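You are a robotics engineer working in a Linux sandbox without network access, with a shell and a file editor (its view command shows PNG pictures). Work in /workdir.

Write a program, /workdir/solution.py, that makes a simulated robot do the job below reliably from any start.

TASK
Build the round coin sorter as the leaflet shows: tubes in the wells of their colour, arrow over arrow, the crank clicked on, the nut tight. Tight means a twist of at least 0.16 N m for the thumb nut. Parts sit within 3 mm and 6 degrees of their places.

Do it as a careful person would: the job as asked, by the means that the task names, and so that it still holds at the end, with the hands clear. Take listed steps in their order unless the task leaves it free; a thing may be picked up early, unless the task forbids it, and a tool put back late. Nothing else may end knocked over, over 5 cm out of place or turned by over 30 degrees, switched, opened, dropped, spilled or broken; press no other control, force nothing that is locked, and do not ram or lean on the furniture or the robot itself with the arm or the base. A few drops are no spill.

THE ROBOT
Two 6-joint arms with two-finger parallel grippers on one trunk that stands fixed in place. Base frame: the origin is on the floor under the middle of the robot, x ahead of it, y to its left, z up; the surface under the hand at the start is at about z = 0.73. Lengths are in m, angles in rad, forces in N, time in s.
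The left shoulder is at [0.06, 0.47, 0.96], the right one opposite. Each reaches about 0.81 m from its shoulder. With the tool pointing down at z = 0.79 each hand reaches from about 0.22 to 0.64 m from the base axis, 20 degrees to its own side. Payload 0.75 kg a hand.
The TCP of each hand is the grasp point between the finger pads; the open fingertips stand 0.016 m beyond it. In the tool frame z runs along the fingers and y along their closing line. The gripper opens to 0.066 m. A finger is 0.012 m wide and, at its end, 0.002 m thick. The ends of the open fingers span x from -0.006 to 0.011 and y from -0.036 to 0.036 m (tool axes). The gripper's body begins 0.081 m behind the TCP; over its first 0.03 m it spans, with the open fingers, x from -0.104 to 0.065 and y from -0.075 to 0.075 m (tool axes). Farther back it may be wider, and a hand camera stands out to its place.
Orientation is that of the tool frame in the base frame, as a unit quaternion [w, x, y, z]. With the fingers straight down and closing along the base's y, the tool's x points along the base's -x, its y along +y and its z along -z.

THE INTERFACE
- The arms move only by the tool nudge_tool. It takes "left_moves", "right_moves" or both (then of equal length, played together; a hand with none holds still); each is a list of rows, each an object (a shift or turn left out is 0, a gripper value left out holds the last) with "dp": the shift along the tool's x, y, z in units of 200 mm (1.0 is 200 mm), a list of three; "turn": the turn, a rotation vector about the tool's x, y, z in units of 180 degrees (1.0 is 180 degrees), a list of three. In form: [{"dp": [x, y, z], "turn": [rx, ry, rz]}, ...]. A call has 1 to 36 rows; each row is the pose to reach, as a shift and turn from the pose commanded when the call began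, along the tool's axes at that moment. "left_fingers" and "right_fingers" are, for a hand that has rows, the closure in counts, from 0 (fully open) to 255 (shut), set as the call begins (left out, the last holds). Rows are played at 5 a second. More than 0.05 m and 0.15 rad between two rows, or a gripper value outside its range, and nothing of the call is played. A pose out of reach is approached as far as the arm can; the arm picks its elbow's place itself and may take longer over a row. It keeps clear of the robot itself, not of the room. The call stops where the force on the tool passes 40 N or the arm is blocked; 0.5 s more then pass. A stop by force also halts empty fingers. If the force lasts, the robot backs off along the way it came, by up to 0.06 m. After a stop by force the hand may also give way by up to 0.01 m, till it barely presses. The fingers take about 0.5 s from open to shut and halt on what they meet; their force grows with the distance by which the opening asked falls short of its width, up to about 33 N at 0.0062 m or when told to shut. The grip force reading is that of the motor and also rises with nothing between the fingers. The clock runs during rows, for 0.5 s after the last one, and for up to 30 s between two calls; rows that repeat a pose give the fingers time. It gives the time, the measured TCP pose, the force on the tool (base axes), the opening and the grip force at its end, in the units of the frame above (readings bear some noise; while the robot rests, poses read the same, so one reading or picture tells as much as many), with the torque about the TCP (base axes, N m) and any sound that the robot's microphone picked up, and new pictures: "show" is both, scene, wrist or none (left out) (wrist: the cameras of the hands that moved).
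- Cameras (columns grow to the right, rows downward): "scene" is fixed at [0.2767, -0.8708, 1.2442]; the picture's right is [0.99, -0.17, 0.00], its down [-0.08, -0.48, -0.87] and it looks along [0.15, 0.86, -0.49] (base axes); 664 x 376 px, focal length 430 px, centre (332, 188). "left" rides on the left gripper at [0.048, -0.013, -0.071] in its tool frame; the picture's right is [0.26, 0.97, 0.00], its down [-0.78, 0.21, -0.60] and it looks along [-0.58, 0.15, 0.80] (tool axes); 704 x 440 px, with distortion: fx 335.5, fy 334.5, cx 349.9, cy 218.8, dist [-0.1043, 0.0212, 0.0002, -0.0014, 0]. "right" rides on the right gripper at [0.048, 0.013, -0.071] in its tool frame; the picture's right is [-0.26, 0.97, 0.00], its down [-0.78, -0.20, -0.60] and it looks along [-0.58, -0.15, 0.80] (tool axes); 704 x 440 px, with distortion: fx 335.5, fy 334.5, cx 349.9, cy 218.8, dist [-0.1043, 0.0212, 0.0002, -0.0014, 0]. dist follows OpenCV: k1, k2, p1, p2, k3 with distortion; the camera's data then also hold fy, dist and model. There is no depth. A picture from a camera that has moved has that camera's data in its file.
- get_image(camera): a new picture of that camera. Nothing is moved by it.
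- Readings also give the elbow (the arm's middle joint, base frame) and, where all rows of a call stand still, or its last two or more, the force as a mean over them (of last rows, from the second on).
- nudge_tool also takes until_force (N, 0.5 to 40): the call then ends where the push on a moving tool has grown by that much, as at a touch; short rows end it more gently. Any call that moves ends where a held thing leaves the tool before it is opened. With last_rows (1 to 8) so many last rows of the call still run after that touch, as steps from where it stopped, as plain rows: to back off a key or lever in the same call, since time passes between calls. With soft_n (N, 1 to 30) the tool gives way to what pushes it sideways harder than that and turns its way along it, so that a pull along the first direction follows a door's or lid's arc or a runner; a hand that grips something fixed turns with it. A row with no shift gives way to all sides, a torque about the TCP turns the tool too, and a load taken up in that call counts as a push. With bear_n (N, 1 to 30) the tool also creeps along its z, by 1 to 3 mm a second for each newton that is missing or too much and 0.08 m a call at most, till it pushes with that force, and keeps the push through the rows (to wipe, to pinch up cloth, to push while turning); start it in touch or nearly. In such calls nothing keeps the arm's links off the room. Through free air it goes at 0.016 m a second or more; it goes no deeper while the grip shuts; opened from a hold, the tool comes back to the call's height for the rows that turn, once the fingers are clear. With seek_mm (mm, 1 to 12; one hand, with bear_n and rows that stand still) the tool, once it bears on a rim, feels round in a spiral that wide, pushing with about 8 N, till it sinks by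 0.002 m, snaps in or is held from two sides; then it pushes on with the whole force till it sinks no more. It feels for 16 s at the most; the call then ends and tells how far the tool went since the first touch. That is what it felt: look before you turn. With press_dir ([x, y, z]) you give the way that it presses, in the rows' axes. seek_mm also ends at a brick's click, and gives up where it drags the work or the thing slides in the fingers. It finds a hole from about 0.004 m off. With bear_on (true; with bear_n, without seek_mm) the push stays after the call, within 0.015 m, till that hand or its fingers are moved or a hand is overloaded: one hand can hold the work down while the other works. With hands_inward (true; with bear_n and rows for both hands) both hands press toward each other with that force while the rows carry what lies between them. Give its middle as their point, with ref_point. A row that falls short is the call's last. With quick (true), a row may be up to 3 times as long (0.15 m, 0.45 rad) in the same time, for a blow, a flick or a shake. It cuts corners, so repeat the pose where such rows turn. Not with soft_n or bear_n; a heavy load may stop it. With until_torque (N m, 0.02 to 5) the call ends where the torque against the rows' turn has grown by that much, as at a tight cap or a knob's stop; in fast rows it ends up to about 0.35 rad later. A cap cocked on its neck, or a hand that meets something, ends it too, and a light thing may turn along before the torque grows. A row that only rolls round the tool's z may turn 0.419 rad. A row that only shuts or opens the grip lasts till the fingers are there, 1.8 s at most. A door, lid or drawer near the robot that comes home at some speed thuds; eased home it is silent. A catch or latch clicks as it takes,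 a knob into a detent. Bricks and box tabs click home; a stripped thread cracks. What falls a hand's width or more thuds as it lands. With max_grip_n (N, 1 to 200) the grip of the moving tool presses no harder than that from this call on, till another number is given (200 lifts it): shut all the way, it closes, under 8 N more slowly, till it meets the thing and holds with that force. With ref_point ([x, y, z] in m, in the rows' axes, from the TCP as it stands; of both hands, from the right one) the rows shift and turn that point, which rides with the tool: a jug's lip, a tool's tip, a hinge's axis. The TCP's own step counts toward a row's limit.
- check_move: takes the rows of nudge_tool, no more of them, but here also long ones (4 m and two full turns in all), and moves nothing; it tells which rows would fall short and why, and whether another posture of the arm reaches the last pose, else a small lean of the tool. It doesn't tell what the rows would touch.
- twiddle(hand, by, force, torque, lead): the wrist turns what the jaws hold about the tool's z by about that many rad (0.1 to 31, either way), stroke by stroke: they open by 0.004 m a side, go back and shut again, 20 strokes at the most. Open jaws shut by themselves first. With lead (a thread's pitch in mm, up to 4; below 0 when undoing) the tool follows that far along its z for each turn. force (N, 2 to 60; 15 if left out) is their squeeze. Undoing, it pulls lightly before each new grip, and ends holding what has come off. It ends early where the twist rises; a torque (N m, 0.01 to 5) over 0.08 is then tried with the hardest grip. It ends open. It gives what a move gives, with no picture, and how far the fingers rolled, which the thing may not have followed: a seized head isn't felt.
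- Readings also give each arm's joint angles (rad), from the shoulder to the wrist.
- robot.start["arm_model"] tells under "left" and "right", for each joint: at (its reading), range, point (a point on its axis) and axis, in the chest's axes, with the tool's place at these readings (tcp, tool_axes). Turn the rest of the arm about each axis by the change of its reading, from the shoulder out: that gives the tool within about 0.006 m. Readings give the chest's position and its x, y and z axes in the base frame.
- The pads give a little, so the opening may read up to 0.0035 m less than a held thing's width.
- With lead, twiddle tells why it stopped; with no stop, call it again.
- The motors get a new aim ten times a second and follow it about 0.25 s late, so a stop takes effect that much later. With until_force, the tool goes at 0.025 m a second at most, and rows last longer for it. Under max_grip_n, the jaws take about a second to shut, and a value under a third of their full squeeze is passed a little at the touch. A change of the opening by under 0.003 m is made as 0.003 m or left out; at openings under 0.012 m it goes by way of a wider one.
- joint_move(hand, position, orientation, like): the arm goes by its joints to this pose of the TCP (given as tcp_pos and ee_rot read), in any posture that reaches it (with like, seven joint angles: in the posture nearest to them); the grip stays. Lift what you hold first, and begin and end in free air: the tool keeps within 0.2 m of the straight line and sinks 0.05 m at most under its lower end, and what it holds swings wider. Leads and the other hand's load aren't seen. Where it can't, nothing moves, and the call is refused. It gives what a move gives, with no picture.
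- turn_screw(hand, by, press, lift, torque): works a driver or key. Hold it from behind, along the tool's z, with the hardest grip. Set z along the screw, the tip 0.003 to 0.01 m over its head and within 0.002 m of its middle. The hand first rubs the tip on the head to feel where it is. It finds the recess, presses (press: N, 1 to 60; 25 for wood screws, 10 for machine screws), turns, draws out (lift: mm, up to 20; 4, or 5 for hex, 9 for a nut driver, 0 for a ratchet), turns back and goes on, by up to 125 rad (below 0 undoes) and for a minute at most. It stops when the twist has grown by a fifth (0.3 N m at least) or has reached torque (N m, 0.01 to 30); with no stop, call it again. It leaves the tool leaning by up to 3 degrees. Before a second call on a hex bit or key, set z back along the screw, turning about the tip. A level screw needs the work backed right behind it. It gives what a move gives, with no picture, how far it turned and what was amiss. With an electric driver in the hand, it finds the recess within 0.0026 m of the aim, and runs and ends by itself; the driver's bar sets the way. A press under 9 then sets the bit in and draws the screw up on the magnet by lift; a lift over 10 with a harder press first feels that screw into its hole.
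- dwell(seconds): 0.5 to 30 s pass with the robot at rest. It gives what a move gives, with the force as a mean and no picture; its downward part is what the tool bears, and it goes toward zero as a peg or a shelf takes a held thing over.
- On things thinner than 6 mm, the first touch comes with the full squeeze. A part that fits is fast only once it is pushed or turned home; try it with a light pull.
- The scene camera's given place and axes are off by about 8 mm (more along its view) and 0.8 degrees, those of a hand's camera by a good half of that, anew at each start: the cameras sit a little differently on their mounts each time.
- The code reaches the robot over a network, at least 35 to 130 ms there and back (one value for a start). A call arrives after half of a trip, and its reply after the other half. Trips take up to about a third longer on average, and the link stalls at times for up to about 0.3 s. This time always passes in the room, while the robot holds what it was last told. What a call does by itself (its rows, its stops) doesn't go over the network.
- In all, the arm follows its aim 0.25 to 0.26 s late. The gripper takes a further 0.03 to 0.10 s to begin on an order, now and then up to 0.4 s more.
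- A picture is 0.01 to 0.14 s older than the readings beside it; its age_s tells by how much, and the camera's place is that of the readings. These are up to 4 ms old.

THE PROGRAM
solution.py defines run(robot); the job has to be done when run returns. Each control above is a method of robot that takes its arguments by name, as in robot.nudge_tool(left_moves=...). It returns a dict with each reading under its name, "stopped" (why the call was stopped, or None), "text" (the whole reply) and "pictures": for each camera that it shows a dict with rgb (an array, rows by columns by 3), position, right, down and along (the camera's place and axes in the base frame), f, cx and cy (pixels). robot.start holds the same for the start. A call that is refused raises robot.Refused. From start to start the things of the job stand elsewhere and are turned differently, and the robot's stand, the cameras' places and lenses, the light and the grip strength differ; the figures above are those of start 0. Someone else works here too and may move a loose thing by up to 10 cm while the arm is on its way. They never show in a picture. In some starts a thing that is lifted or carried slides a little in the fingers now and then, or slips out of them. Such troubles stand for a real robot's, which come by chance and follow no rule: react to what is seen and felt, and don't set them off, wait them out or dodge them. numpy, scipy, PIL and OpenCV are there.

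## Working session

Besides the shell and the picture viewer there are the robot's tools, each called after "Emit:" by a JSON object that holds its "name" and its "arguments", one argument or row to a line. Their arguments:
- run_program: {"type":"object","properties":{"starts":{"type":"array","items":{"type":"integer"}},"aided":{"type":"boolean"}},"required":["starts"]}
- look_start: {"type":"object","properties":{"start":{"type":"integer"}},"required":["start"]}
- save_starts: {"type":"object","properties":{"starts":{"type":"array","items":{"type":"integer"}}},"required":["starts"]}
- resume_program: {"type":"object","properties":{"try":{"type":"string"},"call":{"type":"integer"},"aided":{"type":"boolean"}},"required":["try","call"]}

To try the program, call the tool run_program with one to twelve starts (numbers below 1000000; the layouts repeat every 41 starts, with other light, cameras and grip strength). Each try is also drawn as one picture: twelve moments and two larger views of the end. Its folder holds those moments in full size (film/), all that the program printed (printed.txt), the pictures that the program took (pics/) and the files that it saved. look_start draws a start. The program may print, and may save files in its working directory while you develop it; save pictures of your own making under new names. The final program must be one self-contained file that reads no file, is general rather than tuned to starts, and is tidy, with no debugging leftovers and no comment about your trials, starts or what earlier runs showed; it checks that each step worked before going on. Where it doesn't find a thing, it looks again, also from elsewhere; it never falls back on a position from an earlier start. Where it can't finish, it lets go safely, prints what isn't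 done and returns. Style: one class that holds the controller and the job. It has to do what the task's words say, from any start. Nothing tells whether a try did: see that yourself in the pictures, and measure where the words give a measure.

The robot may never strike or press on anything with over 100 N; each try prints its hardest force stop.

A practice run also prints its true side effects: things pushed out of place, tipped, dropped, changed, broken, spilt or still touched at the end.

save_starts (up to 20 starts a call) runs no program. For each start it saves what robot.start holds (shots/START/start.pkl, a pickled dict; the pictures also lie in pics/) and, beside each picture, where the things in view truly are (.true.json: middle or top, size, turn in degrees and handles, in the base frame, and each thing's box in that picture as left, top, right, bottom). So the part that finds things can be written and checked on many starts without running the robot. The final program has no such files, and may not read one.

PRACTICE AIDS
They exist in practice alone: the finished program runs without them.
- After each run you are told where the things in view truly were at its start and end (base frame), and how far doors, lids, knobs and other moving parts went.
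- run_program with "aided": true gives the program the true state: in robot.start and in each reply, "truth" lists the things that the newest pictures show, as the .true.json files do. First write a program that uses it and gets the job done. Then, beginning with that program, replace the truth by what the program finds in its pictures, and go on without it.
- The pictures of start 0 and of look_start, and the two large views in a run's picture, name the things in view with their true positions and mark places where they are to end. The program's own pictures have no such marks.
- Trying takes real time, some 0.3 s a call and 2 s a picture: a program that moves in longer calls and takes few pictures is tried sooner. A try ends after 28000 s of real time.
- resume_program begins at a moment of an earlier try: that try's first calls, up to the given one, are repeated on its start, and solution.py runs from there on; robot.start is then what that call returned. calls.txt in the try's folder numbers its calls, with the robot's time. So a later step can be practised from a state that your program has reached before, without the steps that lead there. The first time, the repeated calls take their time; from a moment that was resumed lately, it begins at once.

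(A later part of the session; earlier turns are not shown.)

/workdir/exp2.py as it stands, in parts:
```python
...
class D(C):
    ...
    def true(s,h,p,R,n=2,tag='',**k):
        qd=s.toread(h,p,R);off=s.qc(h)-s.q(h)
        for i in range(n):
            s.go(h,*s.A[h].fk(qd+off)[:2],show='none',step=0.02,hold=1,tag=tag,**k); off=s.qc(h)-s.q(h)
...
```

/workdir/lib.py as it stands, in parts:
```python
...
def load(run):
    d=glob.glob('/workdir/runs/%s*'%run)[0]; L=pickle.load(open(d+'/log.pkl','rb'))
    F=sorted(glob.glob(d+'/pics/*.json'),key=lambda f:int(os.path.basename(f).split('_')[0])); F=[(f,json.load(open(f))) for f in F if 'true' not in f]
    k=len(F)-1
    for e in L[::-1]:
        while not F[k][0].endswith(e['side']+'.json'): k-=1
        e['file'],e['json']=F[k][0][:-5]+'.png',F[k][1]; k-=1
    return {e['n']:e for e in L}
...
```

```bash
cd /workdir && cat runs/013_start0/printed.txt | cut -c1-260 | head -230; ls runs/013_start0 runs/013_start0/pics | head -60
```

```text
[445 736] == checkpoint crank
[446 740]       mv l 12 dq [-793 -823  880    2  -56  -32] miss [ 0.2 -0.6 -1.2 -0.2 -0.1 -2.7] xyz [ 0.3 -0.1  0.5] F [10.9, -3.3, 0.8]
[446 740]   plan crank right yaw 50 tilt 0 stretch 0.401 0.563
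[447 744]       mv r 11 dq [ 399  668 -169    4 -493 -211] miss [ 0.1  4.8 -7.1 -0.4 -1.2 -0.6] xyz [ 1.9  1.4 -0.3] F [2.1, 1.1, 5.2]
[448 744]   spot crank None 
[449 746]       mv r 7 dq [  82 -426  143    1  287  291] miss [ 6.1 -2.4  9.5 -0.8 -6.2  6.8] xyz [-2.6  0.2 -1.8] F [9.0, 7.3, -1.2]
[450 746]   spot crank [ 411.5 -272.4  732.8] y13.0 l0.0 
[450 746]   plan crank right yaw 50 tilt 0 stretch 0.405 0.563
[451 750]       mv r 9 dq [-228  431 -158    0 -274 -676] miss [ 0.1 -2.5 -1.8  1.2  1.8  0.6] xyz [0.5 0.5 1.4] F [3.6, 0.5, 4.9]
[452 750]   spot crank [ 410.6 -272.5  733.3] y12.7 l0.0 [-0.9 -0.   0.6]
[452 750]   plan crank right yaw 50 tilt 0 stretch 0.404 0.563
[453 752]       mv r 3 dq [   1   91   20   -1 -108    6] miss [-1.3 -4.7  2.4 -0.1 -5.6  3.4] xyz [1.1 0.  1.4] F [2.1, 2.2, 4.7]
[453 752]    settle 0 [1.2 0.1 1.4] [ 0.2 -0.4 -0.3]
[454 754]       mv lower 5 [ 0.5 -0.3 10.3] [ 0.  -0.2 -0.3] off [-3.2 -3.   0.9  3.2 -7.7 -5. ] [-0.3, 1.1, 5.2]
[455 756]       mv lower 4 [ 0.9 -0.7 -1.4] [ 0.1 -0.3 -0.4] off [-2.3 -6.2  0.3  4.7 -1.9 -6. ] [1.7, 1.2, 4.5]
[455 756]    lower (0.015,) [ 0.9 -0.7 -1.4] [ 0.1 -0.3 -0.4] off [-2.3 -6.2  0.3  4.7 -1.9 -6. ] [1.7, 1.2, 4.5] 0.0477
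[456 757]       mv settle 2 [-1.4 -0.5 -1.9] [ 0.1  0.2 -0.2] off [-1.2 -7.  -4.7 -2.1  1.9 -1.4] [-6.5, -4.3, 2.0]
[457 758]       mv settle 2 [-2.1 -1.3 -2. ] [-0.2  0.5 -0.2] off [-0.5 -7.8 -8.9 -3.2  1.7 -2.3] [-7.7, -3.5, 1.8]
[458 759]       mv settle 2 [-1.  -1.3 -1.5] [-0.2  0.3 -0. ] off [  0.7  -7.5 -12.2  -2.1   3.9  -1.7] [-7.9, -4.5, 2.4]
[459 760]       mv settle 2 [ 1.1 -0.2 -0.2] [-0.2  0.2 -0. ] off [ 1.1 -8.4 -7.3  1.   0.2 -3.8] [-8.1, -6.6, 2.3]
[460 761]       mv settle 2 [ 1.2  0.2 -0.1] [-0.1  0.1 -0. ] off [ 2.  -7.9 -5.5  0.   0.7 -2.5] [-5.8, -3.9, 2.4]
[461 762]       mv settle 2 [ 1.2  0.3 -0.2] [-0.1  0.1 -0. ] off [ 2.6 -8.3 -3.1 -0.   0.4 -2.1] [0.6, -1.7, 2.2]
[462 763]       mv settle 2 [ 0.8  0.8 -0.4] [-0.2  0.2  0.2] off [ 0.7 -9.4  0.2  3.2 -1.7 -2.3] [3.0, 1.7, 2.7]
[463 764]       mv settle 2 [-0.8 -0.1 -1.3] [-0.3  0.2  0.2] off [-1.  -8.7 -3.8  5.9  1.2 -3.1] [3.7, 3.3, 2.9]
[463 764]    settle 8 [-0.8 -0.1 -1.3] [-0.3  0.2  0.2]
[464 765]   grasp crank True 35.2 36.0
[465 767]       mv r 4 dq [  0 -50   0   0  50   0] miss [-2.2  3.   0.4 -1.3  6.5  4.6] xyz [-1.2 -1.9 -1.3] F [5.9, 4.5, -8.5]
[466 772]       mv r 15 dq [ 502  272 -979   10  699  774] miss [-1.5  5.5 -4.8 -0.5  0.7 -5.4] xyz [ 1.1  0.1 -1.6] F [2.6, 3.4, 5.0]
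[467 772]   grip n144 s0.69 d[0.8 1.  0.1] r[ 0.1 -0.1 -0.8]
[467 772]   sorter n350 s0.75 d[-0.4 -0.3  0.5] r[0.1 0.1 0.1]
[468 774]       mv r 1 dq [ -1   0  14   2 -14  16] miss [ 0.6  1.4  0.5  1.1 -3.2 -3. ] xyz [-0.2  0.6 -0.9] F [1.6, 4.9, 3.7]
[469 775]       mv settle 2 [-0.8 -0.2 -1.2] [-0.1  0.1  0.1] off [ 0.6 -9.9 -4.7 -0.1  1.7  5. ] [4.0, 5.6, 3.3]
[470 776]       mv settle 2 [-0.8 -0.2 -1.4] [-0.1  0.1  0.1] off [ -0.  -10.   -8.2  -0.5   4.    5.6] [-3.6, -4.3, 1.3]
[471 777]       mv settle 2 [-0.7 -0.1 -1.4] [ 0.   0.1 -0.2] off [  0.1  -9.2 -13.3  -2.5   8.2   2.6] [-9.5, -17.4, -2.2]
[472 778]       mv settle 2 [-0.4  0.4 -0.5] [ 0.1  0.  -0.2] off [ -0.5  -9.6 -13.2  -3.    9.2  -0.2] [-7.3, -11.2, -0.2]
[472 778]    settle 4 [-0.4  0.4 -0.5] [ 0.1  0.  -0.2]
[473 779]       mv lower 3 [ 0.2  1.4 20. ] [ 0.3 -0.2 -0.2] off [-0.7 -8.4 -0.4 -2.3 -0.6 -0.7] [2.1, 3.4, 5.1]
[474 784]       mv lower 22 [-0.5  0.3 17. ] [-0.3 -0.  -0.2] off [ -2.1 -14.4   0.1   0.9  -4.7  -2.6] [-10.4, -16.6, -2.1]
[475 785]       mv lower 3 [ 0.6  1.9 14.9] [ 0.  -0.1 -0.1] off [ -1.4 -15.4  15.   -0.1 -13.   -0.2] [0.7, 1.8, 4.0]
[476 790]       mv lower 22 [-0.7 -0.4  8.5] [-0.3  0.2 -0.1] off [ -0.2 -16.3  -7.4  -3.    2.6   0.9] [2.2, 3.6, 0.9]
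[477 792]       mv lower 3 [-0.2  0.7  8. ] [-0.  -0.  -0.1] off [ -1.1 -11.5   2.1  -1.1  -5.6  -0.6] [2.5, 4.1, 3.5]
[478 793]       mv lower 3 [0.2 1.  2.6] [ 0.2 -0.1 -0. ] off [ 0.1 -9.3 -0.1 -3.2 -1.7  3.1] [2.4, 4.0, 4.5]
[479 794]       mv lower 2 [0.6 1.2 0.2] [ 0.2 -0.1 -0. ] off [  0.3 -11.1   4.   -3.2  -3.9   3.1] [2.0, 2.5, 4.8]
[479 794]    lower (0.006, 0.0025) [0.6 1.2 0.2] [ 0.2 -0.1 -0. ] off [  0.3 -11.1   4.   -3.2  -3.9   3.1] [2.0, 2.5, 4.8] 0.0348
[480 796]       mv press 6 [351.2   0.3 858.8] [  69.8 -165.2    0.2] off [-1.3 -9.4 -2.6  1.7  1.2 -3.3] [-1.2, -2.4, 3.5]
t: 795.8
left_tcp_pos: [0.3245, 0.3939, 1.0042]
left_ee_rot: [-0.007, 0.142, 0.989, -0.042]
left_contact_force: [2.1, -1.3, -1.1]
left_mean force: [2.21, -0.75, -0.57]
left_wrist_torque: [-0.01, -0.02, 0.01]
left_opening: 0.0659
left_grasp_force: 0.0
left_joint angles: [0.218, -0.253, 0.0, 2.033, 0.087, 1.37, -0.084]
left_elbow: [0.043, 0.4739, 1.265]
right_tcp_pos: [0.3511, 0.0051, 0.8592]
right_ee_rot: [0.016, -0.417, 0.908, -0.009]
right_contact_force: [-1.2, -2.4, 3.5]
right_mean force: [-2.31, -3.48, 2.6]
right_wrist_torque: [-0.07, -0.07, 0.02]
right_opening: 0.0348
right_grasp_force: 33.2
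right_joint angles: [1.033, 0.822, 0.0, 0.956, -0.033, 1.347, 0.178]
right_elbow: [0.1929, -0.246, 1.1199]
right joints allow a turn about the tool's z of: [2.793, -3.142]
chest position: [-0.0, -0.0001, 0.9601]
chest axes: [[1.0, 0.0, 0.0], [0.0, 1.0, 0.0], [0.0, 0.0, 1.0]] ['stopped', 'text', 't', 'left_tcp_pos', 'left_ee_rot', 'left_contact_force', 'left_mean force', 'left_wrist_torque', 'left_opening', 'left_grasp_force', 'left_joint angles', 'left_elbow', 'right_
[481 798]       mv press 6 [351.1  -0.  856.8] [  69.9 -165.     0.4] off [-0.8  3.6  5.   0.5 -1.1  1.3] [-5.3, -9.6, 7.1]
t: 797.7
left_tcp_pos: [0.3245, 0.3939, 1.0042]
left_ee_rot: [-0.006, 0.142, 0.989, -0.042]
left_contact_force: [2.5, -0.8, -0.2]
left_mean force: [2.17, -0.68, -0.55]
left_wrist_torque: [-0.01, -0.01, -0.02]
left_opening: 0.0659
left_grasp_force: 0.0
left_joint angles: [0.218, -0.253, 0.0, 2.033, 0.087, 1.37, -0.084]
left_elbow: [0.043, 0.4739, 1.265]
right_tcp_pos: [0.351, 0.0048, 0.8572]
right_ee_rot: [0.015, -0.418, 0.908, -0.01]
right_contact_force: [-5.3, -9.6, 7.1]
right_mean force: [-4.41, -6.97, 7.96]
right_wrist_torque: [0.32, -0.14, 0.02]
right_opening: 0.0348
right_grasp_force: 32.5
right_joint angles: [1.033, 0.826, 0.0, 0.956, -0.035, 1.346, 0.178]
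right_elbow: [0.1941, -0.246, 1.12]
right joints allow a turn about the tool's z of: [2.793, -3.142]
chest position: [-0.0001, -0.0001, 0.9601]
chest axes: [[1.0, 0.0, 0.0001], [0.0, 1.0, 0.0], [-0.0001, 0.0, 1.0]] ['stopped', 'text', 't', 'left_tcp_pos', 'left_ee_rot', 'left_contact_force', 'left_mean force', 'left_wrist_torque', 'left_opening', 'left_grasp_force', 'left_joint angles', 'left_elbow', 
[482 800]       mv press 6 [351.2   0.1 856.6] [  70.  -165.1    0.4] off [-1.2 14.4 10.5  1.1 -0.2 -1. ] [7.3, 13.3, 18.0]
t: 799.5
left_tcp_pos: [0.3245, 0.3939, 1.0043]
left_ee_rot: [-0.006, 0.142, 0.989, -0.042]
left_contact_force: [2.2, -0.8, -1.0]
left_mean force: [2.18, -0.35, -0.44]
left_wrist_torque: [-0.01, -0.04, 0.07]
left_opening: 0.0659
left_grasp_force: 0.1
left_joint angles: [0.218, -0.253, 0.0, 2.033, 0.087, 1.37, -0.084]
left_elbow: [0.043, 0.4739, 1.265]
right_tcp_pos: [0.3511, 0.005, 0.857]
right_ee_rot: [0.016, -0.418, 0.908, -0.01]
right_contact_force: [7.3, 13.3, 18.0]
right_mean force: [6.75, 11.43, 18.53]
right_wrist_torque: [-0.46, 0.26, -0.02]
right_opening: 0.0348
right_grasp_force: 32.8
right_joint angles: [1.033, 0.826, 0.0, 0.956, -0.035, 1.344, 0.178]
right_elbow: [0.1941, -0.246, 1.12]
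right joints allow a turn about the tool's z of: [2.793, -3.142]
chest position: [-0.0002, -0.0001, 0.9601]
chest axes: [[1.0, 0.0, 0.0002], [0.0, 1.0, 0.0], [-0.0002, 0.0, 1.0]] ['stopped', 'text', 't', 'left_tcp_pos', 'left_ee_rot', 'left_contact_force', 'left_mean force', 'left_wrist_torque', 'left_opening', 'left_grasp_force', 'left_joint angles', 'left_elbow', 
[484 803]       mv r 4 dq [  0 -33 -56   0  89   0] miss [ -0.3   9.4 -14.2  -0.3  10.3   0.5] xyz [ 0.5  0.4 -1. ] F [-1.0, -2.6, -7.2]
[485 805]       mv r 5 dq [  35 -257  221   -3  -13 -182] miss [ 0.5  5.2 -7.1 -1.3  4.2  0.2] xyz [ 0.4  0.7 -0.5] F [10.8, 18.5, 2.4]
[486 805]   sorter n747 s0.82 d[ 0.2 -0.1 -0.4] r[-0.  -0.2 -0.1]
[486 805] INSPECT crank False [ 0.   0.1 -6.9] [-0.2 -0.4  0.3]
[486 805] == checkpoint collar
[486 805]   plan collar right yaw 50 tilt 0 stretch 0.328 0.566
[487 809]       mv r 11 dq [-294 -276 1092    1 -822 -148] miss [ 1.  -3.   3.4 -3.3 -2.   2.4] xyz [-0.4 -0.4  0.4] F [0.9, 2.3, 5.0]
[488 809]   spot collar [ 295.9 -246.1  733.4] y0.0 l0.0 [-1.3  0.3 -0.2]
[488 809]   plan collar right yaw 50 tilt 0 stretch 0.327 0.566
[489 811]       mv r 2 dq [  2  58   4   3 -60   1] miss [ 0.3 -0.6  1.4 -5.2  1.7  4.8] xyz [-0.3 -0.9 -0. ] F [1.8, 2.2, 5.1]
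[489 811]    settle 0 [-0.3 -0.9 -0. ] [-0.2 -0.  -0. ]
[490 813]       mv lower 5 [-0.9 -0.7  2. ] [-0.1  0.   0.5] off [ 0.9 -2.9  1.2  2.1 -4.5  2.8] [1.1, 0.8, 4.9]
[491 814]       mv lower 2 [-1.1 -0.9 -0.9] [-0.1  0.   0.4] off [ 0.6 -5.3  0.4  2.8 -1.4  1.8] [1.7, 1.4, 5.5]
[491 814]    lower (0.015,) [-1.1 -0.9 -0.9] [-0.1  0.   0.4] off [ 0.6 -5.3  0.4  2.8 -1.4  1.8] [1.7, 1.4, 5.5] 0.0359
[492 815]       mv settle 2 [-1.9 -0.3 -1.1] [0.1 0.2 0. ] off [-0.  -5.9 -3.2 -5.   1.8  6.6] [-3.3, -1.7, 4.1]
[493 816]       mv settle 2 [-1.9 -0.4 -1.1] [0.  0.3 0. ] off [ -0.1  -6.4  -6.  -12.    2.7  13.1] [-6.7, -5.3, 3.4]
[494 817]       mv settle 2 [-0.7 -1.2 -0.5] [-0.3  0.2  0. ] off [ 0.2 -5.9 -6.7 -7.2 -0.6  9.8] [-6.3, -4.4, 3.4]
[495 818]       mv settle 2 [-0.5 -1.  -0.5] [-0.3  0.2  0. ] off [ 0.4 -6.4 -6.7 -5.3 -3.5  8.8] [-6.4, -5.2, 2.7]
[496 819]       mv settle 2 [-0.4 -0.7 -0.4] [-0.2  0.1 -0.1] off [-0.4 -5.8 -7.9 -1.8 -4.   3.7] [-1.8, -2.4, 1.6]
[496 819]    settle 5 [-0.4 -0.7 -0.4] [-0.2  0.1 -0.1]
[497 820]   grasp collar True 22.6 24.0
[498 822]       mv r 4 dq [  0 -61   0   0  62   0] miss [ 1.8  2.2  2.8 -1.1 -0.1  1.5] xyz [-1.5 -0.8 -1.2] F [4.9, 4.1, -9.0]
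[499 827]       mv r 14 dq [  253   433 -1295     4   860   314] miss [ -0.4   7.7 -12.3   3.3   5.4   0.3] xyz [ 0.3  1.4 -0.6] F [0.7, 2.6, 5.4]
[500 827]   grip n58 s0.93 d[-0.2  0.4 -0.2] r[-0.4  0.4 -0. ]
[500 827]   sorter n510 s0.68 d[-0.5  0.1  0.4] r[-0.  -0.1 -0.1]
[501 828]       mv r 1 dq [  3 -11  37 -11 -32   5] miss [-3.   3.1 -2.5  5.6  1.1 -2.7] xyz [ 0.5 -0.1 -0.9] F [13.2, 20.8, -0.3]
[501 828]    settle 0 [ 0.4 -0.1  0.1] [ 0.1  0.3 -0.1]
[502 830]       mv lower 3 [-0.2  0.2 -0.1] [ 0.   0.2 -0.1] off [  2.1 -10.5   5.6  -2.7  -6.7   1.7] [1.9, 3.1, 4.7]
[502 830]    lower (0.006, 0.0025) [-0.2  0.2 -0.1] [ 0.   0.2 -0.1] off [  2.1 -10.5   5.6  -2.7  -6.7   1.7] [1.9, 3.1, 4.7] 0.0222
[504 833]       mv r 4 dq [  0 -20 -80   0 100   0] miss [-0.1  5.9 -8.9  1.7  4.6  0.2] xyz [ 0.1  0.8 -0.6] F [-0.8, -0.5, -6.0]
[505 834]       mv r 3 dq [  33 -203  270    3  -72 -176] miss [ -1.4  -7.1  10.7  -2.1 -10.3   0.9] xyz [ 0.8 -0.9  0.4] F [10.5, 17.6, 1.9]
[506 834]   sorter n869 s0.82 d[ 0.3 -0.2 -0.2] r[ 0.  -0.1  0.1]
[506 834] INSPECT collar False [0.2 0.3 3. ] [ 0.1 -0.2 -0. ]
[506 834] == checkpoint thumb nut
[506 834]   plan thumb nut right yaw 30 tilt 0 stretch 0.455 0.568
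[507 841]       mv r 19 dq [-962   21  509    2 -524 -470] miss [-1.  -4.9  3.1  4.2  2.7 -3.8] xyz [-0.9  0.2  1.5] F [1.7, -0.6, 4.4]
[508 841]   spot thumb nut [ 510.3 -428.   733.4] y0.0 l0.0 [-1.1  1.8  0.3]
[508 841]   plan thumb nut right yaw 30 tilt 0 stretch 0.454 0.568
[509 842]       mv r 2 dq [  5  41   6  -4 -49   8] miss [ 1.  -3.1  3.6  0.3 -1.5  4. ] xyz [-0.6  0.4  0.6] F [3.4, -0.3, 5.3]
[509 842]    settle 0 [-0.6  0.4  0.6] [ 0.  -0.1 -0.2]
[510 844]       mv lower 5 [-1.2  0.1  6.7] [-0.1  0.2 -0.2] off [ 1.7 -7.2  1.2 -0.2 -9.3 -3.1] [-0.2, -1.3, 5.2]
[511 845]       mv lower 3 [-1.7 -0.2  0.6] [-0.1  0.3 -0.3] off [  1.8  -5.6   0.6   0.8 -12.4  -4. ] [-1.2, -0.7, 4.6]
[511 845]    lower (0.015,) [-1.7 -0.2  0.6] [-0.1  0.3 -0.3] off [  1.8  -5.6   0.6   0.8 -12.4  -4. ] [-1.2, -0.7, 4.6] 0.0389
[512 846]       mv settle 2 [-0.7  0.4 -0.5] [0.  0.1 0.2] off [  1.3  -8.6   2.4  -0.9 -14.    1.5] [-6.5, -0.8, 5.0]
[512 846]    settle 1 [-0.7  0.4 -0.5] [0.  0.1 0.2]
[513 848]   grasp thumb nut True 27.0 27.4
[514 850]       mv r 4 dq [  0 -44   0   0  45   0] miss [0.5 2.8 2.1 0.1 0.9 1.1] xyz [-1.6  0.1 -1.8] F [8.0, 1.0, -7.7]
[515 856]       mv r 21 dq [ 923  144 -782   -1  636  982] miss [ 1.2 -0.8  7.8  1.1 -4.8  0.6] xyz [-1.1 -0.2 -1.9] F [3.0, 4.5, 4.3]
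[516 856]   grip n59 s0.81 d[-2.2  0.3  1.3] r[ 0.9 -3.1  0.1]
[516 856]   sorter n506 s0.71 d[-0.1  0.2  0. ] r[-0.1 -0.1 -0.1]
[517 857]       mv r 1 dq [-15  36 -57  40  58 -17] miss [ -0.9  -7.   18.7  -0.8 -11.5  -1.3] xyz [-0.2 -1.6 -1.7] F [-11.9, -18.8, -3.2]
[518 858]       mv settle 2 [ 0.6 -0.3 -0.4] [-0.2  0.1  0. ] off [ -1.9 -12.9  -5.5   2.5  -2.8  -2. ] [-12.8, -20.1, -3.1]
[519 860]       mv settle 2 [ 0.8 -0.  -0.2] [-0.2  0.1  0. ] off [ -1.2 -14.9  -2.1   3.2  -4.1  -1. ] [-3.4, -4.4, 0.1]
[520 860]       mv settle 2 [ 0.8 -0.  -0.4] [-0.2  0.1  0. ] off [ -0.5 -14.9  -3.    3.9  -1.8   0.2] [-1.1, -1.8, 1.0]
[521 862]       mv settle 2 [ 0.7 -0.1 -0.6] [-0.2  0.2  0. ] off [  0.6 -15.9  -2.8   3.2  -1.1   1.9] [3.4, 3.6, 1.8]
[522 863]       mv settle 2 [ 0.5 -0.1 -0.8] [-0.2  0.2  0. ] off [  1.3 -15.3  -5.8   2.8   2.2   3.2] [2.4, 2.8, 1.8]
[522 863]    settle 5 [ 0.5 -0.1 -0.8] [-0.2  0.2  0. ]
[523 864]       mv lower 3 [ 0.1 -0.6  7.1] [-0.5  0.3  0. ] off [  1.2  -9.7   7.4   3.  -13.9   2.3] [-5.5, -8.6, 3.5]
[524 865]       mv lower 3 [1.5 1.5 7.3] [ 0.2 -0.1 -0. ] off [  1.4  -3.7  17.2   2.7 -15.5   1.8] [6.7, 10.2, 15.3]
[525 870]       mv lower 22 [0.7 0.8 7. ] [ 0.2  0.  -0.4] off [ 1.5 -2.  -0.6  1.2 -0.8 -3.9] [-7.1, -13.5, 3.6]
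[525 870]    lower (0.006, 0.0025) [0.7 0.8 7. ] [ 0.2  0.  -0.4] off [ 1.5 -2.  -0.6  1.2 -0.8 -3.9] [-7.1, -13.5, 3.6] 0.027
[526 872]       mv r 2 dq [  1  -7 -26  -2  35  -4] miss [-2.   1.3  5.3 -0.8 -3.5  3.2] xyz [ 0.8 -1.1 -2.3] F [-0.4, 1.5, -7.1]
[527 873]       mv r 3 dq [ 2 -1 -5  1  4 -3] miss [-4.3 -6.8  9.   0.7 -6.1  0.8] xyz [ 1.7 -1.5  1.1] F [12.9, 22.1, -0.2]
[528 873]   grip n57 s0.81 d[ 0.1  0.  -0.1] r[0.2 0.2 0. ]
[528 873]   sorter n509 s0.68 d[ 0.1  0.6 -0.2] r[-0.1 -0.1 -0.1]
[529 875]       mv r 2 dq [  4   7  12   1 -20  -1] miss [-2.2  7.8  0.2 -2.2 -0.3 -4.9] xyz [ 1.2 -1.2 -4.4] F [-12.0, -19.2, -4.0]
[530 876]       mv settle 2 [ 0.1 -0.6 -1. ] [-0.6  0.2  0.3] off [  3.7 -17.7   2.4   1.4  -8.5   4.7] [-11.1, -19.9, -3.1]
[531 877]       mv settle 2 [ 0.5  0.5 -1. ] [-0.2  0.1 -0.3] off [  3.8 -15.5  -3.9   1.4   1.2  -1.5] [3.6, 5.9, 3.0]
[532 878]       mv settle 2 [-0.4  0.5  0.4] [-0.2  0.3  0.1] off [  3.6 -15.9  -0.7  -0.9  -2.    1. ] [-10.9, -19.3, -3.5]
[533 879]       mv settle 2 [-0.4  0.6  0.4] [-0.2  0.3  0.1] off [  3.3 -16.4   1.4  -2.5  -3.1   1.8] [-7.4, -13.3, -1.8]
[534 880]       mv settle 2 [-0.6  0.4 -0.2] [-0.4  0.3  0.1] off [  2.3 -17.1   1.9  -2.7  -3.5   1.9] [4.6, 5.4, 4.0]
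[535 881]       mv settle 2 [-0.7  0.3 -0.4] [-0.4  0.4  0.1] off [  2.  -18.1   2.4  -4.6  -4.4   2.7] [1.8, 3.1, 3.0]
[536 882]       mv settle 2 [-0.8  0.3 -0.6] [-0.4  0.4  0.1] off [  1.4 -17.8   0.4  -6.2  -2.8   3.3] [1.4, 2.5, 1.7]
[537 884]       mv settle 2 [-0.7  0.2 -0.6] [-0.4  0.4  0.1] off [  1.  -17.7  -1.5  -7.8  -1.7   4.1] [-3.8, -6.1, -0.5]
[537 884]    settle 8 [-0.7  0.2 -0.6] [-0.4  0.4  0.1]
[538 885]       mv lower 3 [0.  0.5 7.4] [-0.5  0.2  0.1] off [  0.8 -11.4  12.   -4.9 -12.5   3.1] [8.9, 15.0, 13.7]
[539 886]       mv lower 3 [0.7 1.5 7.8] [ 0.1 -0.1  0. ] off [  0.9  -1.2  14.6  -5.2 -13.9   2.6] [8.5, 13.6, 16.6]
[540 891]       mv lower 22 [0.8 1.5 7.7] [-0.1 -0.3  0.1] off [-0.5 -5.5  7.4 -0.9 -3.7  3.2] [2.0, 4.4, 9.3]
[540 891]    lower (0.006, 0.0025) [0.8 1.5 7.7] [-0.1 -0.3  0.1] off [-0.5 -5.5  7.4 -0.9 -3.7  3.2] [2.0, 4.4, 9.3] 0.027
[541 892]       mv r 2 dq [ -2 -12 -13   5  26   1] miss [ 0.9  3.8  1.7 -3.4 -2.  -2.5] xyz [ 0.1 -0.3 -2.6] F [2.7, 6.0, -5.6]
[542 894]       mv r 3 dq [-1 -4 -2  3  2  3] miss [ -1.3  -0.4   9.8   1.  -10.1   3.4] xyz [ 0.4 -0.3 -2.7] F [3.6, 6.3, 4.7]
[543 894]   grip n56 s0.75 d[ 0. -0. -0.] r[0.3 0.2 0. ]
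[543 894]   sorter n502 s0.67 d[0.3 0.2 0.1] r[-0.2 -0.2  0. ]
[544 896]       mv r 1 dq [  0  -2  14   2 -17  -7] miss [ -0.4   4.6 -10.9  -1.    6.8   6.7] xyz [0.7 0.5 0.7] F [1.6, 3.8, 3.3]
[545 897]       mv settle 2 [-0.1 -0.3 -2. ] [0.  0.2 0.2] off [ -0.2 -10.5  -7.2  -1.5   3.9  -2.6] [2.7, 5.5, 3.5]
[545 897]    settle 1 [-0.1 -0.3 -2. ] [0.  0.2 0.2]
[546 898]       mv lower 3 [-0.   0.2  7.3] [0.3 0.2 0.1] off [ 0.2 -6.1 -1.5 -3.  -1.4 -2.9] [9.3, 15.5, 12.8]
[547 899]       mv lower 3 [0.9 1.3 7.6] [ 0.8 -0.2  0.1] off [ 0.6  2.1  4.3 -3.3 -4.1 -3.1] [6.3, 11.3, 15.3]
[548 904]       mv lower 22 [0.5 0.  7.2] [0.1 0.2 0.2] off [ 1.  -9.9  6.8 -2.9 -8.7 -2.1] [-9.9, -16.8, 0.3]
[548 904]    lower (0.006, 0.0025) [0.5 0.  7.2] [0.1 0.2 0.2] off [ 1.  -9.9  6.8 -2.9 -8.7 -2.1] [-9.9, -16.8, 0.3] 0.027
[549 906]       mv r 2 dq [  3  -6 -26  -5  31   7] miss [-0.5 -1.   4.3  0.4 -1.2 -4.5] xyz [-0.2 -0.6 -0.7] F [0.7, 1.5, -6.4]
[550 908]       mv r 3 dq [ 1  1 -4  0  1  4] miss [ 0.4 -2.4 -4.9 -0.9  5.  -3.5] xyz [0.  0.2 2.8] F [1.9, 3.4, 6.4]
[551 908]   grip n56 s0.71 d[-0.1 -0.1  0.1] r[ 0.2 -0.4  0. ]
[551 908]   sorter n535 s0.69 d[-0.   0.3  0. ] r[-0.2 -0.1  0.1]
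[552 909]       mv r 2 dq [ -2  10  10   7 -14   0] miss [ 1.6 -0.1  0.8 -2.4 -2.9  3.4] xyz [-0.1  0.6 -0.2] F [-4.9, -6.2, 0.9]
[552 909]    settle 0 [-0.   0.6  0.8] [ 0.  -0.2 -0.1]
[553 910]       mv lower 3 [0.2 0.2 7.7] [-0.  -0.1 -0.1] off [-2.  -9.6  2.9  2.3 -6.8 -0.7] [0.6, 3.1, 4.2]
[554 912]       mv lower 3 [1.  1.2 7.3] [ 0.4 -0.3 -0.2] off [ -1.7  -4.   11.3   2.1 -12.3  -1.2] [7.2, 14.2, 14.3]
[555 917]       mv lower 22 [ 0.6 -0.2  1.1] [-0.1  0.1 -0.2] off [  0.1 -14.    0.5  -0.4  -2.9   1.3] [-9.4, -16.2, -2.1]
[555 917]    lower (0.006, 0.0025) [ 0.6 -0.2  1.1] [-0.1  0.1 -0.2] off [  0.1 -14.    0.5  -0.4  -2.9   1.3] [-9.4, -16.2, -2.1] 0.027
   !! stopped 556 the force on the tool changed by as much as was asked; the commanded pose is now the measured one
t: 971.4
left_tcp_pos: [0.3239, 0.394, 1.0054]
left_ee_rot: [-0.004, 0.142, 0.989, -0.042]
left_contact_force: [-0.3, -0.4, 0.6]
left_wrist_torque: [-0.02, -0.01, 0.01]
left_opening: 0.0659
left_grasp_force: 0.1
left_joint angles: [0.218, -0.258, 0.0, 2.033, 0.087, 1.37, -0.086]
left_elbow: [0.0409, 0.4741, 1.2649]
right_tcp_pos: [0.3571, 0.0073, 0.9215]
right_ee_rot: [0.002, 0.847, 0.532, -0.011]
t: 971.4
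left_tcp_pos: [0.3239, 0.394, 1.0054]
left_ee_rot: [-0.004, 0.142, 0.989, -0.042]
left_contact_force: [-0.3, -0.4, 0.6]
left_wrist_torque: [-0.02, -0.01, 0.01]
runs/013_start0:
calls.txt
ck_collar.pkl
ck_crank.pkl
ck_end.pkl
ck_thumb_nut.pkl
film
film.png
log.pkl
pics
printed.txt
solution.py

runs/013_start0/pics:
496_left.json
496_left.png
499_right.json
499_right.png
501_right.json
501_right.png
503_right.json
503_right.png
519_right.json
519_right.png
538_right.json
538_right.png
540_right.json
540_right.png
553_right.json
553_right.png
559_right.json
559_right.png
561_right.json
561_right.png
569_right.json
569_right.png
582_right.json
582_right.png
597_right.json
597_right.png
606_right.json
606_right.png
613_right.json
613_right.png
619_right.json
619_right.png
```

View /workdir/v/m.png

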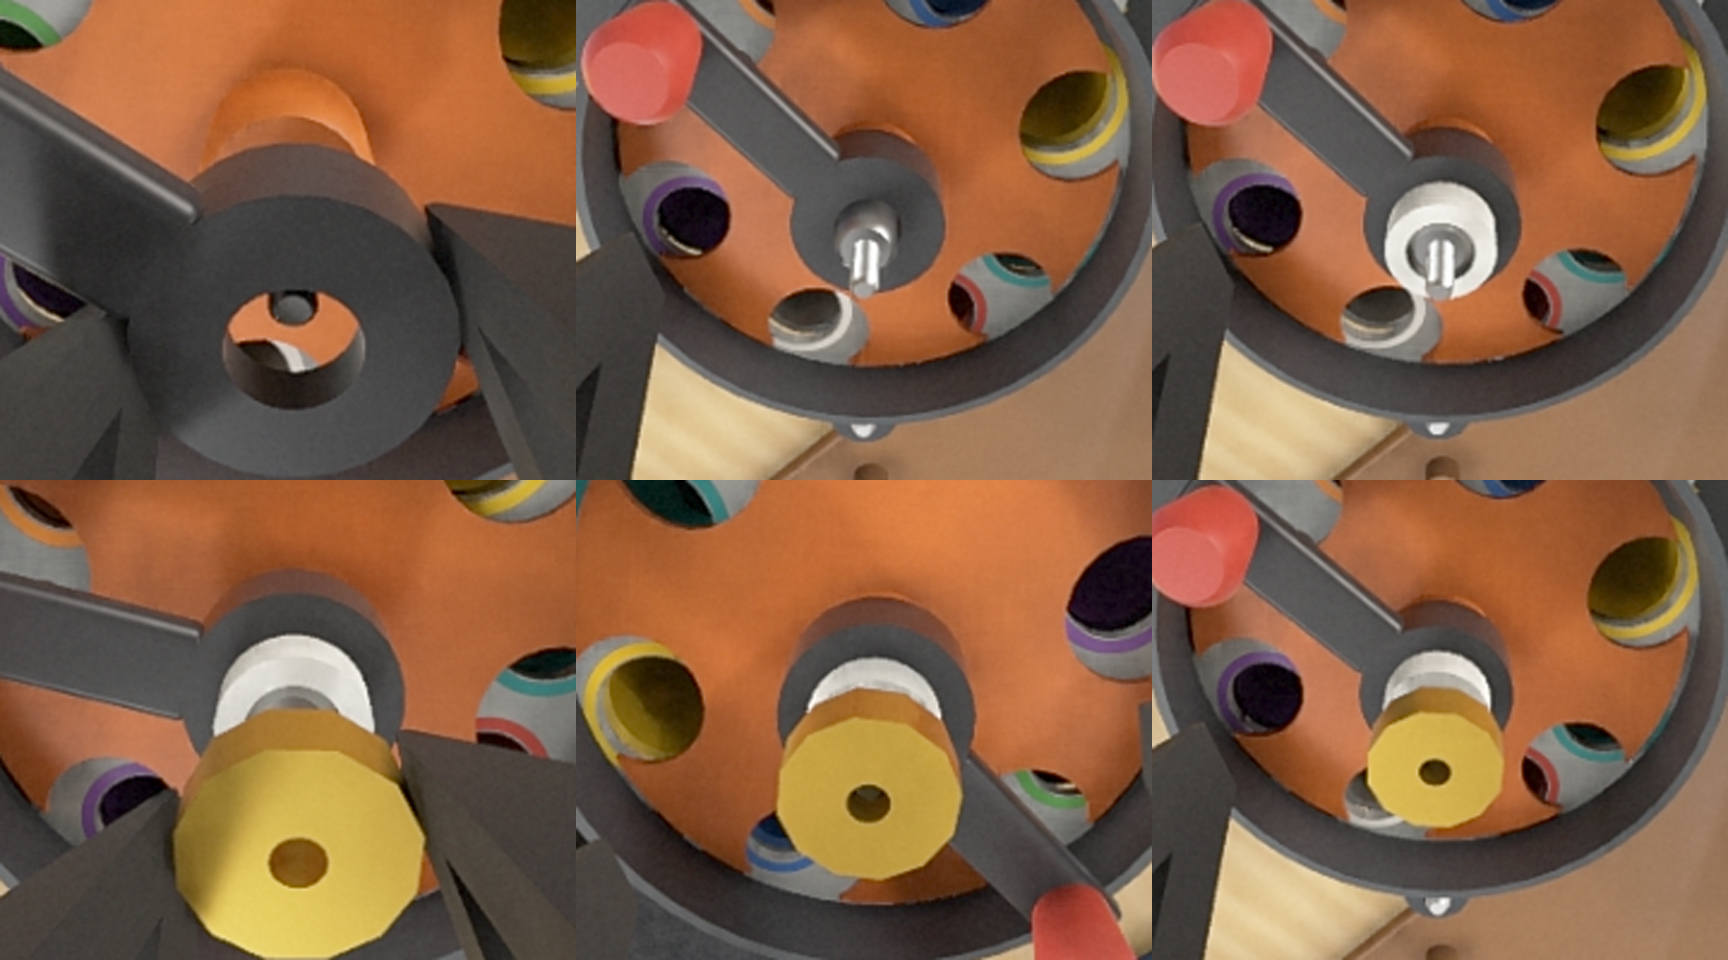

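```bash
cd /workdir && grep -n '~~' runs/*/printed.txt | head; python3 -c "
import json,glob
for f in glob.glob('shots/0/pics/*.true.json')+glob.glob('shots/0/*.true.json'):
    j=json.load(open(f)); print(f, type(j))
    L=j if isinstance(j,list) else j.get('things',j)
    for t in L:
        s=json.dumps(t)
        if any(k in s for k in ('crank','collar','nut','wheel','plate')): print('  ',s[:400])
"; tail -30 runs/013_start0/printed.txt | cut -c1-400; ls v
```

```text
runs/006_start0/printed.txt:266:         ~~~~~~^^^
runs/006_start0/printed.txt:269:                        ~~~~~~~^^^
runs/006_start0/printed.txt:272:                   ~~~~~~~~~~~~~^^^^^^
runs/009_start0/printed.txt:328:         ~~~~~~^^^
runs/009_start0/printed.txt:331:                         ~~~~~~~^^^
runs/009_start0/printed.txt:334:                   ~~~~~~~~~~~~~^^^^^^
runs/009_start0/printed.txt:337:    ~~~~~~~~~~~^^^^^^^^^^^
runs/010_start0/printed.txt:239:         ~~~~~~^^^
runs/010_start0/printed.txt:242:                          ~~~~~~~^^^
runs/010_start0/printed.txt:245:                   ~~~~~~~~~~~~~^^^^^^
shots/0/pics/000_scene.true.json <class 'dict'>
   {"name": "gauge plate", "centre": [0.508, -0.288, 0.766], "size": [0.149, 0.165, 0.065], "yaw": -90.0, "tilt": 0, "foot_top_z": [0.734, 0.799], "box": [347, 236, 448, 297]}
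   {"name": "coin wheel", "centre": [0.54, 0.307, 0.747], "size": [0.129, 0.132, 0.026], "yaw": -90.0, "tilt": 0, "foot_top_z": [0.734, 0.76], "box": [322, 130, 366, 148]}
shots/0/pics/000_right.true.json <class 'dict'>
   {"name": "gauge plate", "centre": [0.508, -0.288, 0.766], "size": [0.149, 0.165, 0.065], "yaw": -90.0, "tilt": 0, "foot_top_z": [0.734, 0.799], "box": [238, 197, 330, 310]}
   {"name": "coin wheel", "centre": [0.54, 0.307, 0.747], "size": [0.129, 0.132, 0.026], "yaw": -90.0, "tilt": 0, "foot_top_z": [0.734, 0.76]}
shots/0/pics/000_left.true.json <class 'dict'>
   {"name": "gauge plate", "centre": [0.508, -0.288, 0.766], "size": [0.149, 0.165, 0.065], "yaw": -90.0, "tilt": 0, "foot_top_z": [0.734, 0.799], "box": [-16, 85, 5, 138]}
   {"name": "coin wheel", "centre": [0.54, 0.307, 0.747], "size": [0.129, 0.132, 0.026], "yaw": -90.0, "tilt": 0, "foot_top_z": [0.734, 0.76], "box": [342, 165, 431, 236]}
right_tcp_pos: [0.3571, 0.0073, 0.9215]
right_ee_rot: [0.002, 0.847, 0.532, -0.011]
t: 971.4
left_tcp_pos: [0.3239, 0.394, 1.0054]
left_ee_rot: [-0.004, 0.142, 0.989, -0.042]
left_contact_force: [-0.3, -0.4, 0.6]
left_wrist_torque: [-0.02, -0.01, 0.01]
left_opening: 0.0659
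left_grasp_force: 0.1
left_joint angles: [0.218, -0.258, 0.0, 2.033, 0.087, 1.37, -0.086]
left_elbow: [0.0409, 0.4741, 1.2649]
right_tcp_pos: [0.3571, 0.0073, 0.9215]
right_ee_rot: [0.002, 0.847, 0.532, -0.011]
right_contact_force: [-9.4, -14.6, -5.6]
right_wrist_torque: [0.27, -0.28, -0.01]
right_opening: 0.0659
right_grasp_force: 0.1
right_joint angles: [1.012, 0.862, 0.0, 0.67, 0.007, 1.628, 3.032]
right_elbow: [0.2011, -0.2442, 1.11]
chest position: [-0.0, -0.0001, 0.9601]
chest axes: [[1.0, 0.0, 0.0], [0.0, 1.0, 0.0], [0.0, 0.0, 1.0]]
stopped: the force on the tool changed by as much as was asked; the commanded pose is now the measured one
fingers rolled: 4.171
strokes: 4 ['stopped', 'text', 't', 'left_tcp_pos', 'left_ee_rot', 'left_contact_force', 'left_wrist_torque', 'left_opening', 'left_grasp_force', 'left_joint angles', 'left_elbow', 'right_tcp_pos', 'right_ee_rot', 'right_contact_force', 'right_wrist_torque', 'right_opening', 'right_grasp_force', 'right_joint angles', 'right_elbow', 'chest position', 'chest axes', 'fingers rolled', 'strokes', 'pict
[560 976]       mv r 4 dq [  0 -93  57   1 -40  -2] miss [-1.6 -0.9  9.9  1.9 -0.1 -7. ] xyz [-0.5 -1.7 -2.5] F [2.2, 4.5, -4.6]
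[562 985]       mv r 31 dq [   60  -202   360   -47  -149 -3025] miss [ -0.2   3.7 -12.3  -4.   10.   -1.9] xyz [1.2 0.2 1.8] F [9.8, 18.6, 2.7]
[563 985]   sorter n844 s0.63 d[-0.9 -2.3 -0.4] r[ 0.3 -0.2  0.4]
[563 985] INSPECT thumb nut True [-0.1  0.4 -0.3] [-0.2  0.1  0. ]
[563 985] == checkpoint end
real 286 s
m.png
m2.png
m7.png
```

```bash
cd /workdir && python3 -c "
import json,glob
for f in sorted(glob.glob('shots/0/pics/*.true.json')):
    j=json.load(open(f)); print(f, j.keys())
    for t in j['things']: print('  ',json.dumps(t)[:200])
    for k in j:
        if k!='things': print(k,j[k])
" | head -70; ls runs/00[2-5]*/pics | head -40
```

```text
shots/0/pics/000_left.true.json dict_keys(['time_s', 'things'])
   {"name": "round coin sorter base", "centre": [0.474, -0.06, 0.741], "size": [0.18, 0.185, 0.022], "yaw": -90.0, "tilt": 0, "foot_top_z": [0.73, 0.752], "box": [-1, -19, 200, 133]}
   {"name": "five pence tube", "centre": [0.4, 0.278, 0.771], "size": [0.024, 0.024, 0.075], "yaw": -90.0, "tilt": 0, "foot_top_z": [0.734, 0.809], "box": [397, 104, 430, 152]}
   {"name": "one penny tube", "centre": [0.32, 0.344, 0.771], "size": [0.027, 0.027, 0.075], "yaw": -90.0, "tilt": 0, "foot_top_z": [0.734, 0.809], "box": [476, 55, 528, 104]}
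   {"name": "twenty pence tube", "centre": [0.4, 0.146, 0.771], "size": [0.028, 0.028, 0.075], "yaw": -90.0, "tilt": 0, "foot_top_z": [0.734, 0.809], "box": [278, 68, 312, 120]}
   {"name": "one pound tube", "centre": [0.32, 0.212, 0.771], "size": [0.03, 0.03, 0.075], "yaw": -90.0, "tilt": 0, "foot_top_z": [0.734, 0.809], "box": [365, 11, 405, 62]}
   {"name": "ten pence tube", "centre": [0.4, 0.344, 0.771], "size": [0.031, 0.031, 0.075], "yaw": -90.0, "tilt": 0, "foot_top_z": [0.734, 0.809], "box": [442, 117, 486, 170]}
   {"name": "two pence tube", "centre": [0.32, 0.278, 0.771], "size": [0.032, 0.032, 0.075], "yaw": -90.0, "tilt": 0, "foot_top_z": [0.734, 0.809], "box": [421, 32, 472, 86]}
   {"name": "fifty pence tube", "centre": [0.32, 0.146, 0.771], "size": [0.034, 0.034, 0.075], "yaw": -90.0, "tilt": 0, "foot_top_z": [0.734, 0.809], "box": [293, -13, 335, 40]}
   {"name": "two pound tube", "centre": [0.4, 0.212, 0.771], "size": [0.035, 0.035, 0.075], "yaw": -90.0, "tilt": 0, "foot_top_z": [0.734, 0.809], "box": [341, 83, 376, 140]}
   {"name": "pillar", "centre": [0.505, 0.2, 0.78], "size": [0.014, 0.014, 0.092], "yaw": -90.0, "tilt": 0, "foot_top_z": [0.734, 0.826], "box": [314, 168, 327, 211]}
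   {"name": "pillar", "centre": [0.57, 0.2, 0.78], "size": [0.014, 0.014, 0.092], "yaw": -90.0, "tilt": 0, "foot_top_z": [0.734, 0.826], "box": [302, 205, 315, 249]}
   {"name": "pillar", "centre": [0.505, 0.14, 0.78], "size": [0.014, 0.014, 0.092], "yaw": -90.0, "tilt": 0, "foot_top_z": [0.734, 0.826], "box": [262, 156, 282, 200]}
   {"name": "pillar", "centre": [0.57, 0.14, 0.78], "size": [0.014, 0.014, 0.092], "yaw": -90.0, "tilt": 0, "foot_top_z": [0.734, 0.826], "box": [255, 197, 273, 240]}
   {"name": "gauge plate", "centre": [0.508, -0.288, 0.766], "size": [0.149, 0.165, 0.065], "yaw": -90.0, "tilt": 0, "foot_top_z": [0.734, 0.799], "box": [-16, 85, 5, 138]}
   {"name": "hopper ring", "centre": [0.334, -0.39, 0.746], "size": [0.147, 0.147, 0.024], "yaw": -90.0, "tilt": 0, "foot_top_z": [0.734, 0.758]}
   {"name": "coin wheel", "centre": [0.54, 0.307, 0.747], "size": [0.129, 0.132, 0.026], "yaw": -90.0, "tilt": 0, "foot_top_z": [0.734, 0.76], "box": [342, 165, 431, 236]}
time_s 0.0
shots/0/pics/000_right.true.json dict_keys(['time_s', 'things'])
   {"name": "round coin sorter base", "centre": [0.474, -0.06, 0.741], "size": [0.18, 0.185, 0.022], "yaw": -90.0, "tilt": 0, "foot_top_z": [0.73, 0.752], "box": [329, 67, 531, 272]}
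   {"name": "five pence tube", "centre": [0.4, 0.278, 0.771], "size": [0.024, 0.024, 0.075], "yaw": -90.0, "tilt": 0, "foot_top_z": [0.734, 0.809]}
   {"name": "one penny tube", "centre": [0.32, 0.344, 0.771], "size": [0.027, 0.027, 0.075], "yaw": -90.0, "tilt": 0, "foot_top_z": [0.734, 0.809]}
   {"name": "twenty pence tube", "centre": [0.4, 0.146, 0.771], "size": [0.028, 0.028, 0.075], "yaw": -90.0, "tilt": 0, "foot_top_z": [0.734, 0.809], "box": [631, 36, 710, 89]}
   {"name": "one pound tube", "centre": [0.32, 0.212, 0.771], "size": [0.03, 0.03, 0.075], "yaw": -90.0, "tilt": 0, "foot_top_z": [0.734, 0.809]}
   {"name": "ten pence tube", "centre": [0.4, 0.344, 0.771], "size": [0.031, 0.031, 0.075], "yaw": -90.0, "tilt": 0, "foot_top_z": [0.734, 0.809]}
   {"name": "two pence tube", "centre": [0.32, 0.278, 0.771], "size": [0.032, 0.032, 0.075], "yaw": -90.0, "tilt": 0, "foot_top_z": [0.734, 0.809]}
   {"name": "fifty pence tube", "centre": [0.32, 0.146, 0.771], "size": [0.034, 0.034, 0.075], "yaw": -90.0, "tilt": 0, "foot_top_z": [0.734, 0.809]}
   {"name": "two pound tube", "centre": [0.4, 0.212, 0.771], "size": [0.035, 0.035, 0.075], "yaw": -90.0, "tilt": 0, "foot_top_z": [0.734, 0.809], "box": [702, 30, 708, 44]}
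   {"name": "pillar", "centre": [0.505, 0.2, 0.78], "size": [0.014, 0.014, 0.092], "yaw": -90.0, "tilt": 0, "foot_top_z": [0.734, 0.826], "box": [693, 144, 705, 147]}
   {"name": "pillar", "centre": [0.57, 0.2, 0.78], "size": [0.014, 0.014, 0.092], "yaw": -90.0, "tilt": 0, "foot_top_z": [0.734, 0.826]}
   {"name": "pillar", "centre": [0.505, 0.14, 0.78], "size": [0.014, 0.014, 0.092], "yaw": -90.0, "tilt": 0, "foot_top_z": [0.734, 0.826]}
   {"name": "pillar", "centre": [0.57, 0.14, 0.78], "size": [0.014, 0.014, 0.092], "yaw": -90.0, "tilt": 0, "foot_top_z": [0.734, 0.826]}
   {"name": "gauge plate", "centre": [0.508, -0.288, 0.766], "size": [0.149, 0.165, 0.065], "yaw": -90.0, "tilt": 0, "foot_top_z": [0.734, 0.799], "box": [238, 197, 330, 310]}
   {"name": "hopper ring", "centre": [0.334, -0.39, 0.746], "size": [0.147, 0.147, 0.024], "yaw": -90.0, "tilt": 0, "foot_top_z": [0.734, 0.758], "box": [2, 57, 192, 222]}
   {"name": "coin wheel", "centre": [0.54, 0.307, 0.747], "size": [0.129, 0.132, 0.026], "yaw": -90.0, "tilt": 0, "foot_top_z": [0.734, 0.76]}
time_s 0.0
shots/0/pics/000_scene.true.json dict_keys(['time_s', 'things'])
   {"name": "round coin sorter base", "centre": [0.474, -0.06, 0.741], "size": [0.18, 0.185, 0.022], "yaw": -90.0, "tilt": 0, "foot_top_z": [0.73, 0.752], "box": [304, 176, 398, 230]}
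   {"name": "five pence tube", "centre": [0.4, 0.278, 0.771], "size": [0.024, 0.024, 0.075], "yaw": -90.0, "tilt": 0, "foot_top_z": [0.734, 0.809], "box": [294, 120, 303, 130]}
   {"name": "one penny tube", "centre": [0.32, 0.344, 0.771], "size": [0.027, 0.027, 0.075], "yaw": -90.0, "tilt": 0, "foot_top_z": [0.734, 0.809], "box": [264, 114, 274, 122]}
   {"name": "twenty pence tube", "centre": [0.4, 0.146, 0.771], "size": [0.028, 0.028, 0.075], "yaw": -90.0, "tilt": 0, "foot_top_z": [0.734, 0.809], "box": [299, 137, 310, 168]}
   {"name": "one pound tube", "centre": [0.32, 0.212, 0.771], "size": [0.03, 0.03, 0.075], "yaw": -90.0, "tilt": 0, "foot_top_z": [0.734, 0.809], "box": [266, 130, 277, 141]}
   {"name": "ten pence tube", "centre": [0.4, 0.344, 0.771], "size": [0.031, 0.031, 0.075], "yaw": -90.0, "tilt": 0, "foot_top_z": [0.734, 0.809], "box": [291, 112, 301, 139]}
   {"name": "two pence tube", "centre": [0.32, 0.278, 0.771], "size": [0.032, 0.032, 0.075], "yaw": -90.0, "tilt": 0, "foot_top_z": [0.734, 0.809], "box": [264, 121, 276, 140]}
   {"name": "fifty pence tube", "centre": [0.32, 0.146, 0.771], "size": [0.034, 0.034, 0.075], "yaw": -90.0, "tilt": 0, "foot_top_z": [0.734, 0.809], "box": [266, 139, 281, 170]}
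   {"name": "two pound tube", "centre": [0.4, 0.212, 0.771], "size": [0.035, 0.035, 0.075], "yaw": -90.0, "tilt": 0, "foot_top_z": [0.734, 0.809], "box": [295, 128, 308, 157]}
   {"name": "pillar", "centre": [0.505, 0.2, 0.78], "size": [0.014, 0.014, 0.092], "yaw": -90.0, "tilt": 0, "foot_top_z": [0.734, 0.826], "box": [337, 124, 343, 151]}
   {"name": "pillar", "centre": [0.57, 0.2, 0.78], "size": [0.014, 0.014, 0.092], "yaw": -90.0, "tilt": 0, "foot_top_z": [0.734, 0.826], "box": [360, 122, 366, 150]}
   {"name": "pillar", "centre": [0.505, 0.14, 0.78], "size": [0.014, 0.014, 0.092], "yaw": -90.0, "tilt": 0, "foot_top_z": [0.734, 0.826], "box": [341, 132, 347, 161]}
   {"name": "pillar", "centre": [0.57, 0.14, 0.78], "size": [0.014, 0.014, 0.092], "yaw": -90.0, "tilt": 0, "foot_top_z": [0.734, 0.826], "box": [365, 130, 372, 159]}
   {"name": "gauge plate", "centre": [0.508, -0.288, 0.766], "size": [0.149, 0.165, 0.065], "yaw": -90.0, "tilt": 0, "foot_top_z": [0.734, 0.799], "box": [347, 236, 448, 297]}
   {"name": "hopper ring", "centre": [0.334, -0.39, 0.746], "size": [0.147, 0.147, 0.024], "yaw": -90.0, "tilt": 0, "foot_top_z": [0.734, 0.758], "box": [255, 276, 358, 363]}
   {"name": "coin wheel", "centre": [0.54, 0.307, 0.747], "size": [0.129, 0.132, 0.026], "yaw": -90.0, "tilt": 0, "foot_top_z": [0.734, 0.76], "box": [322, 130, 366, 148]}
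time_s 0.0
runs/002_start1/pics:
000_left.json
000_left.png
000_right.json
000_right.png
000_scene.json
000_scene.png

runs/003_start0/pics:
000_left.json
000_left.png
000_right.json
000_right.png
000_scene.json
000_scene.png
001_left.json
001_left.png
002_right.json
002_right.png
003_right.json
003_right.png
005_right.json
005_right.png
006_right.json
006_right.png
007_right.json
007_right.png
008_right.json
008_right.png
010_right.json
010_right.png
011_right.json
011_right.png
012_right.json
012_right.png
014_right.json
014_right.png
015_right.json
015_right.png
016_right.json
```

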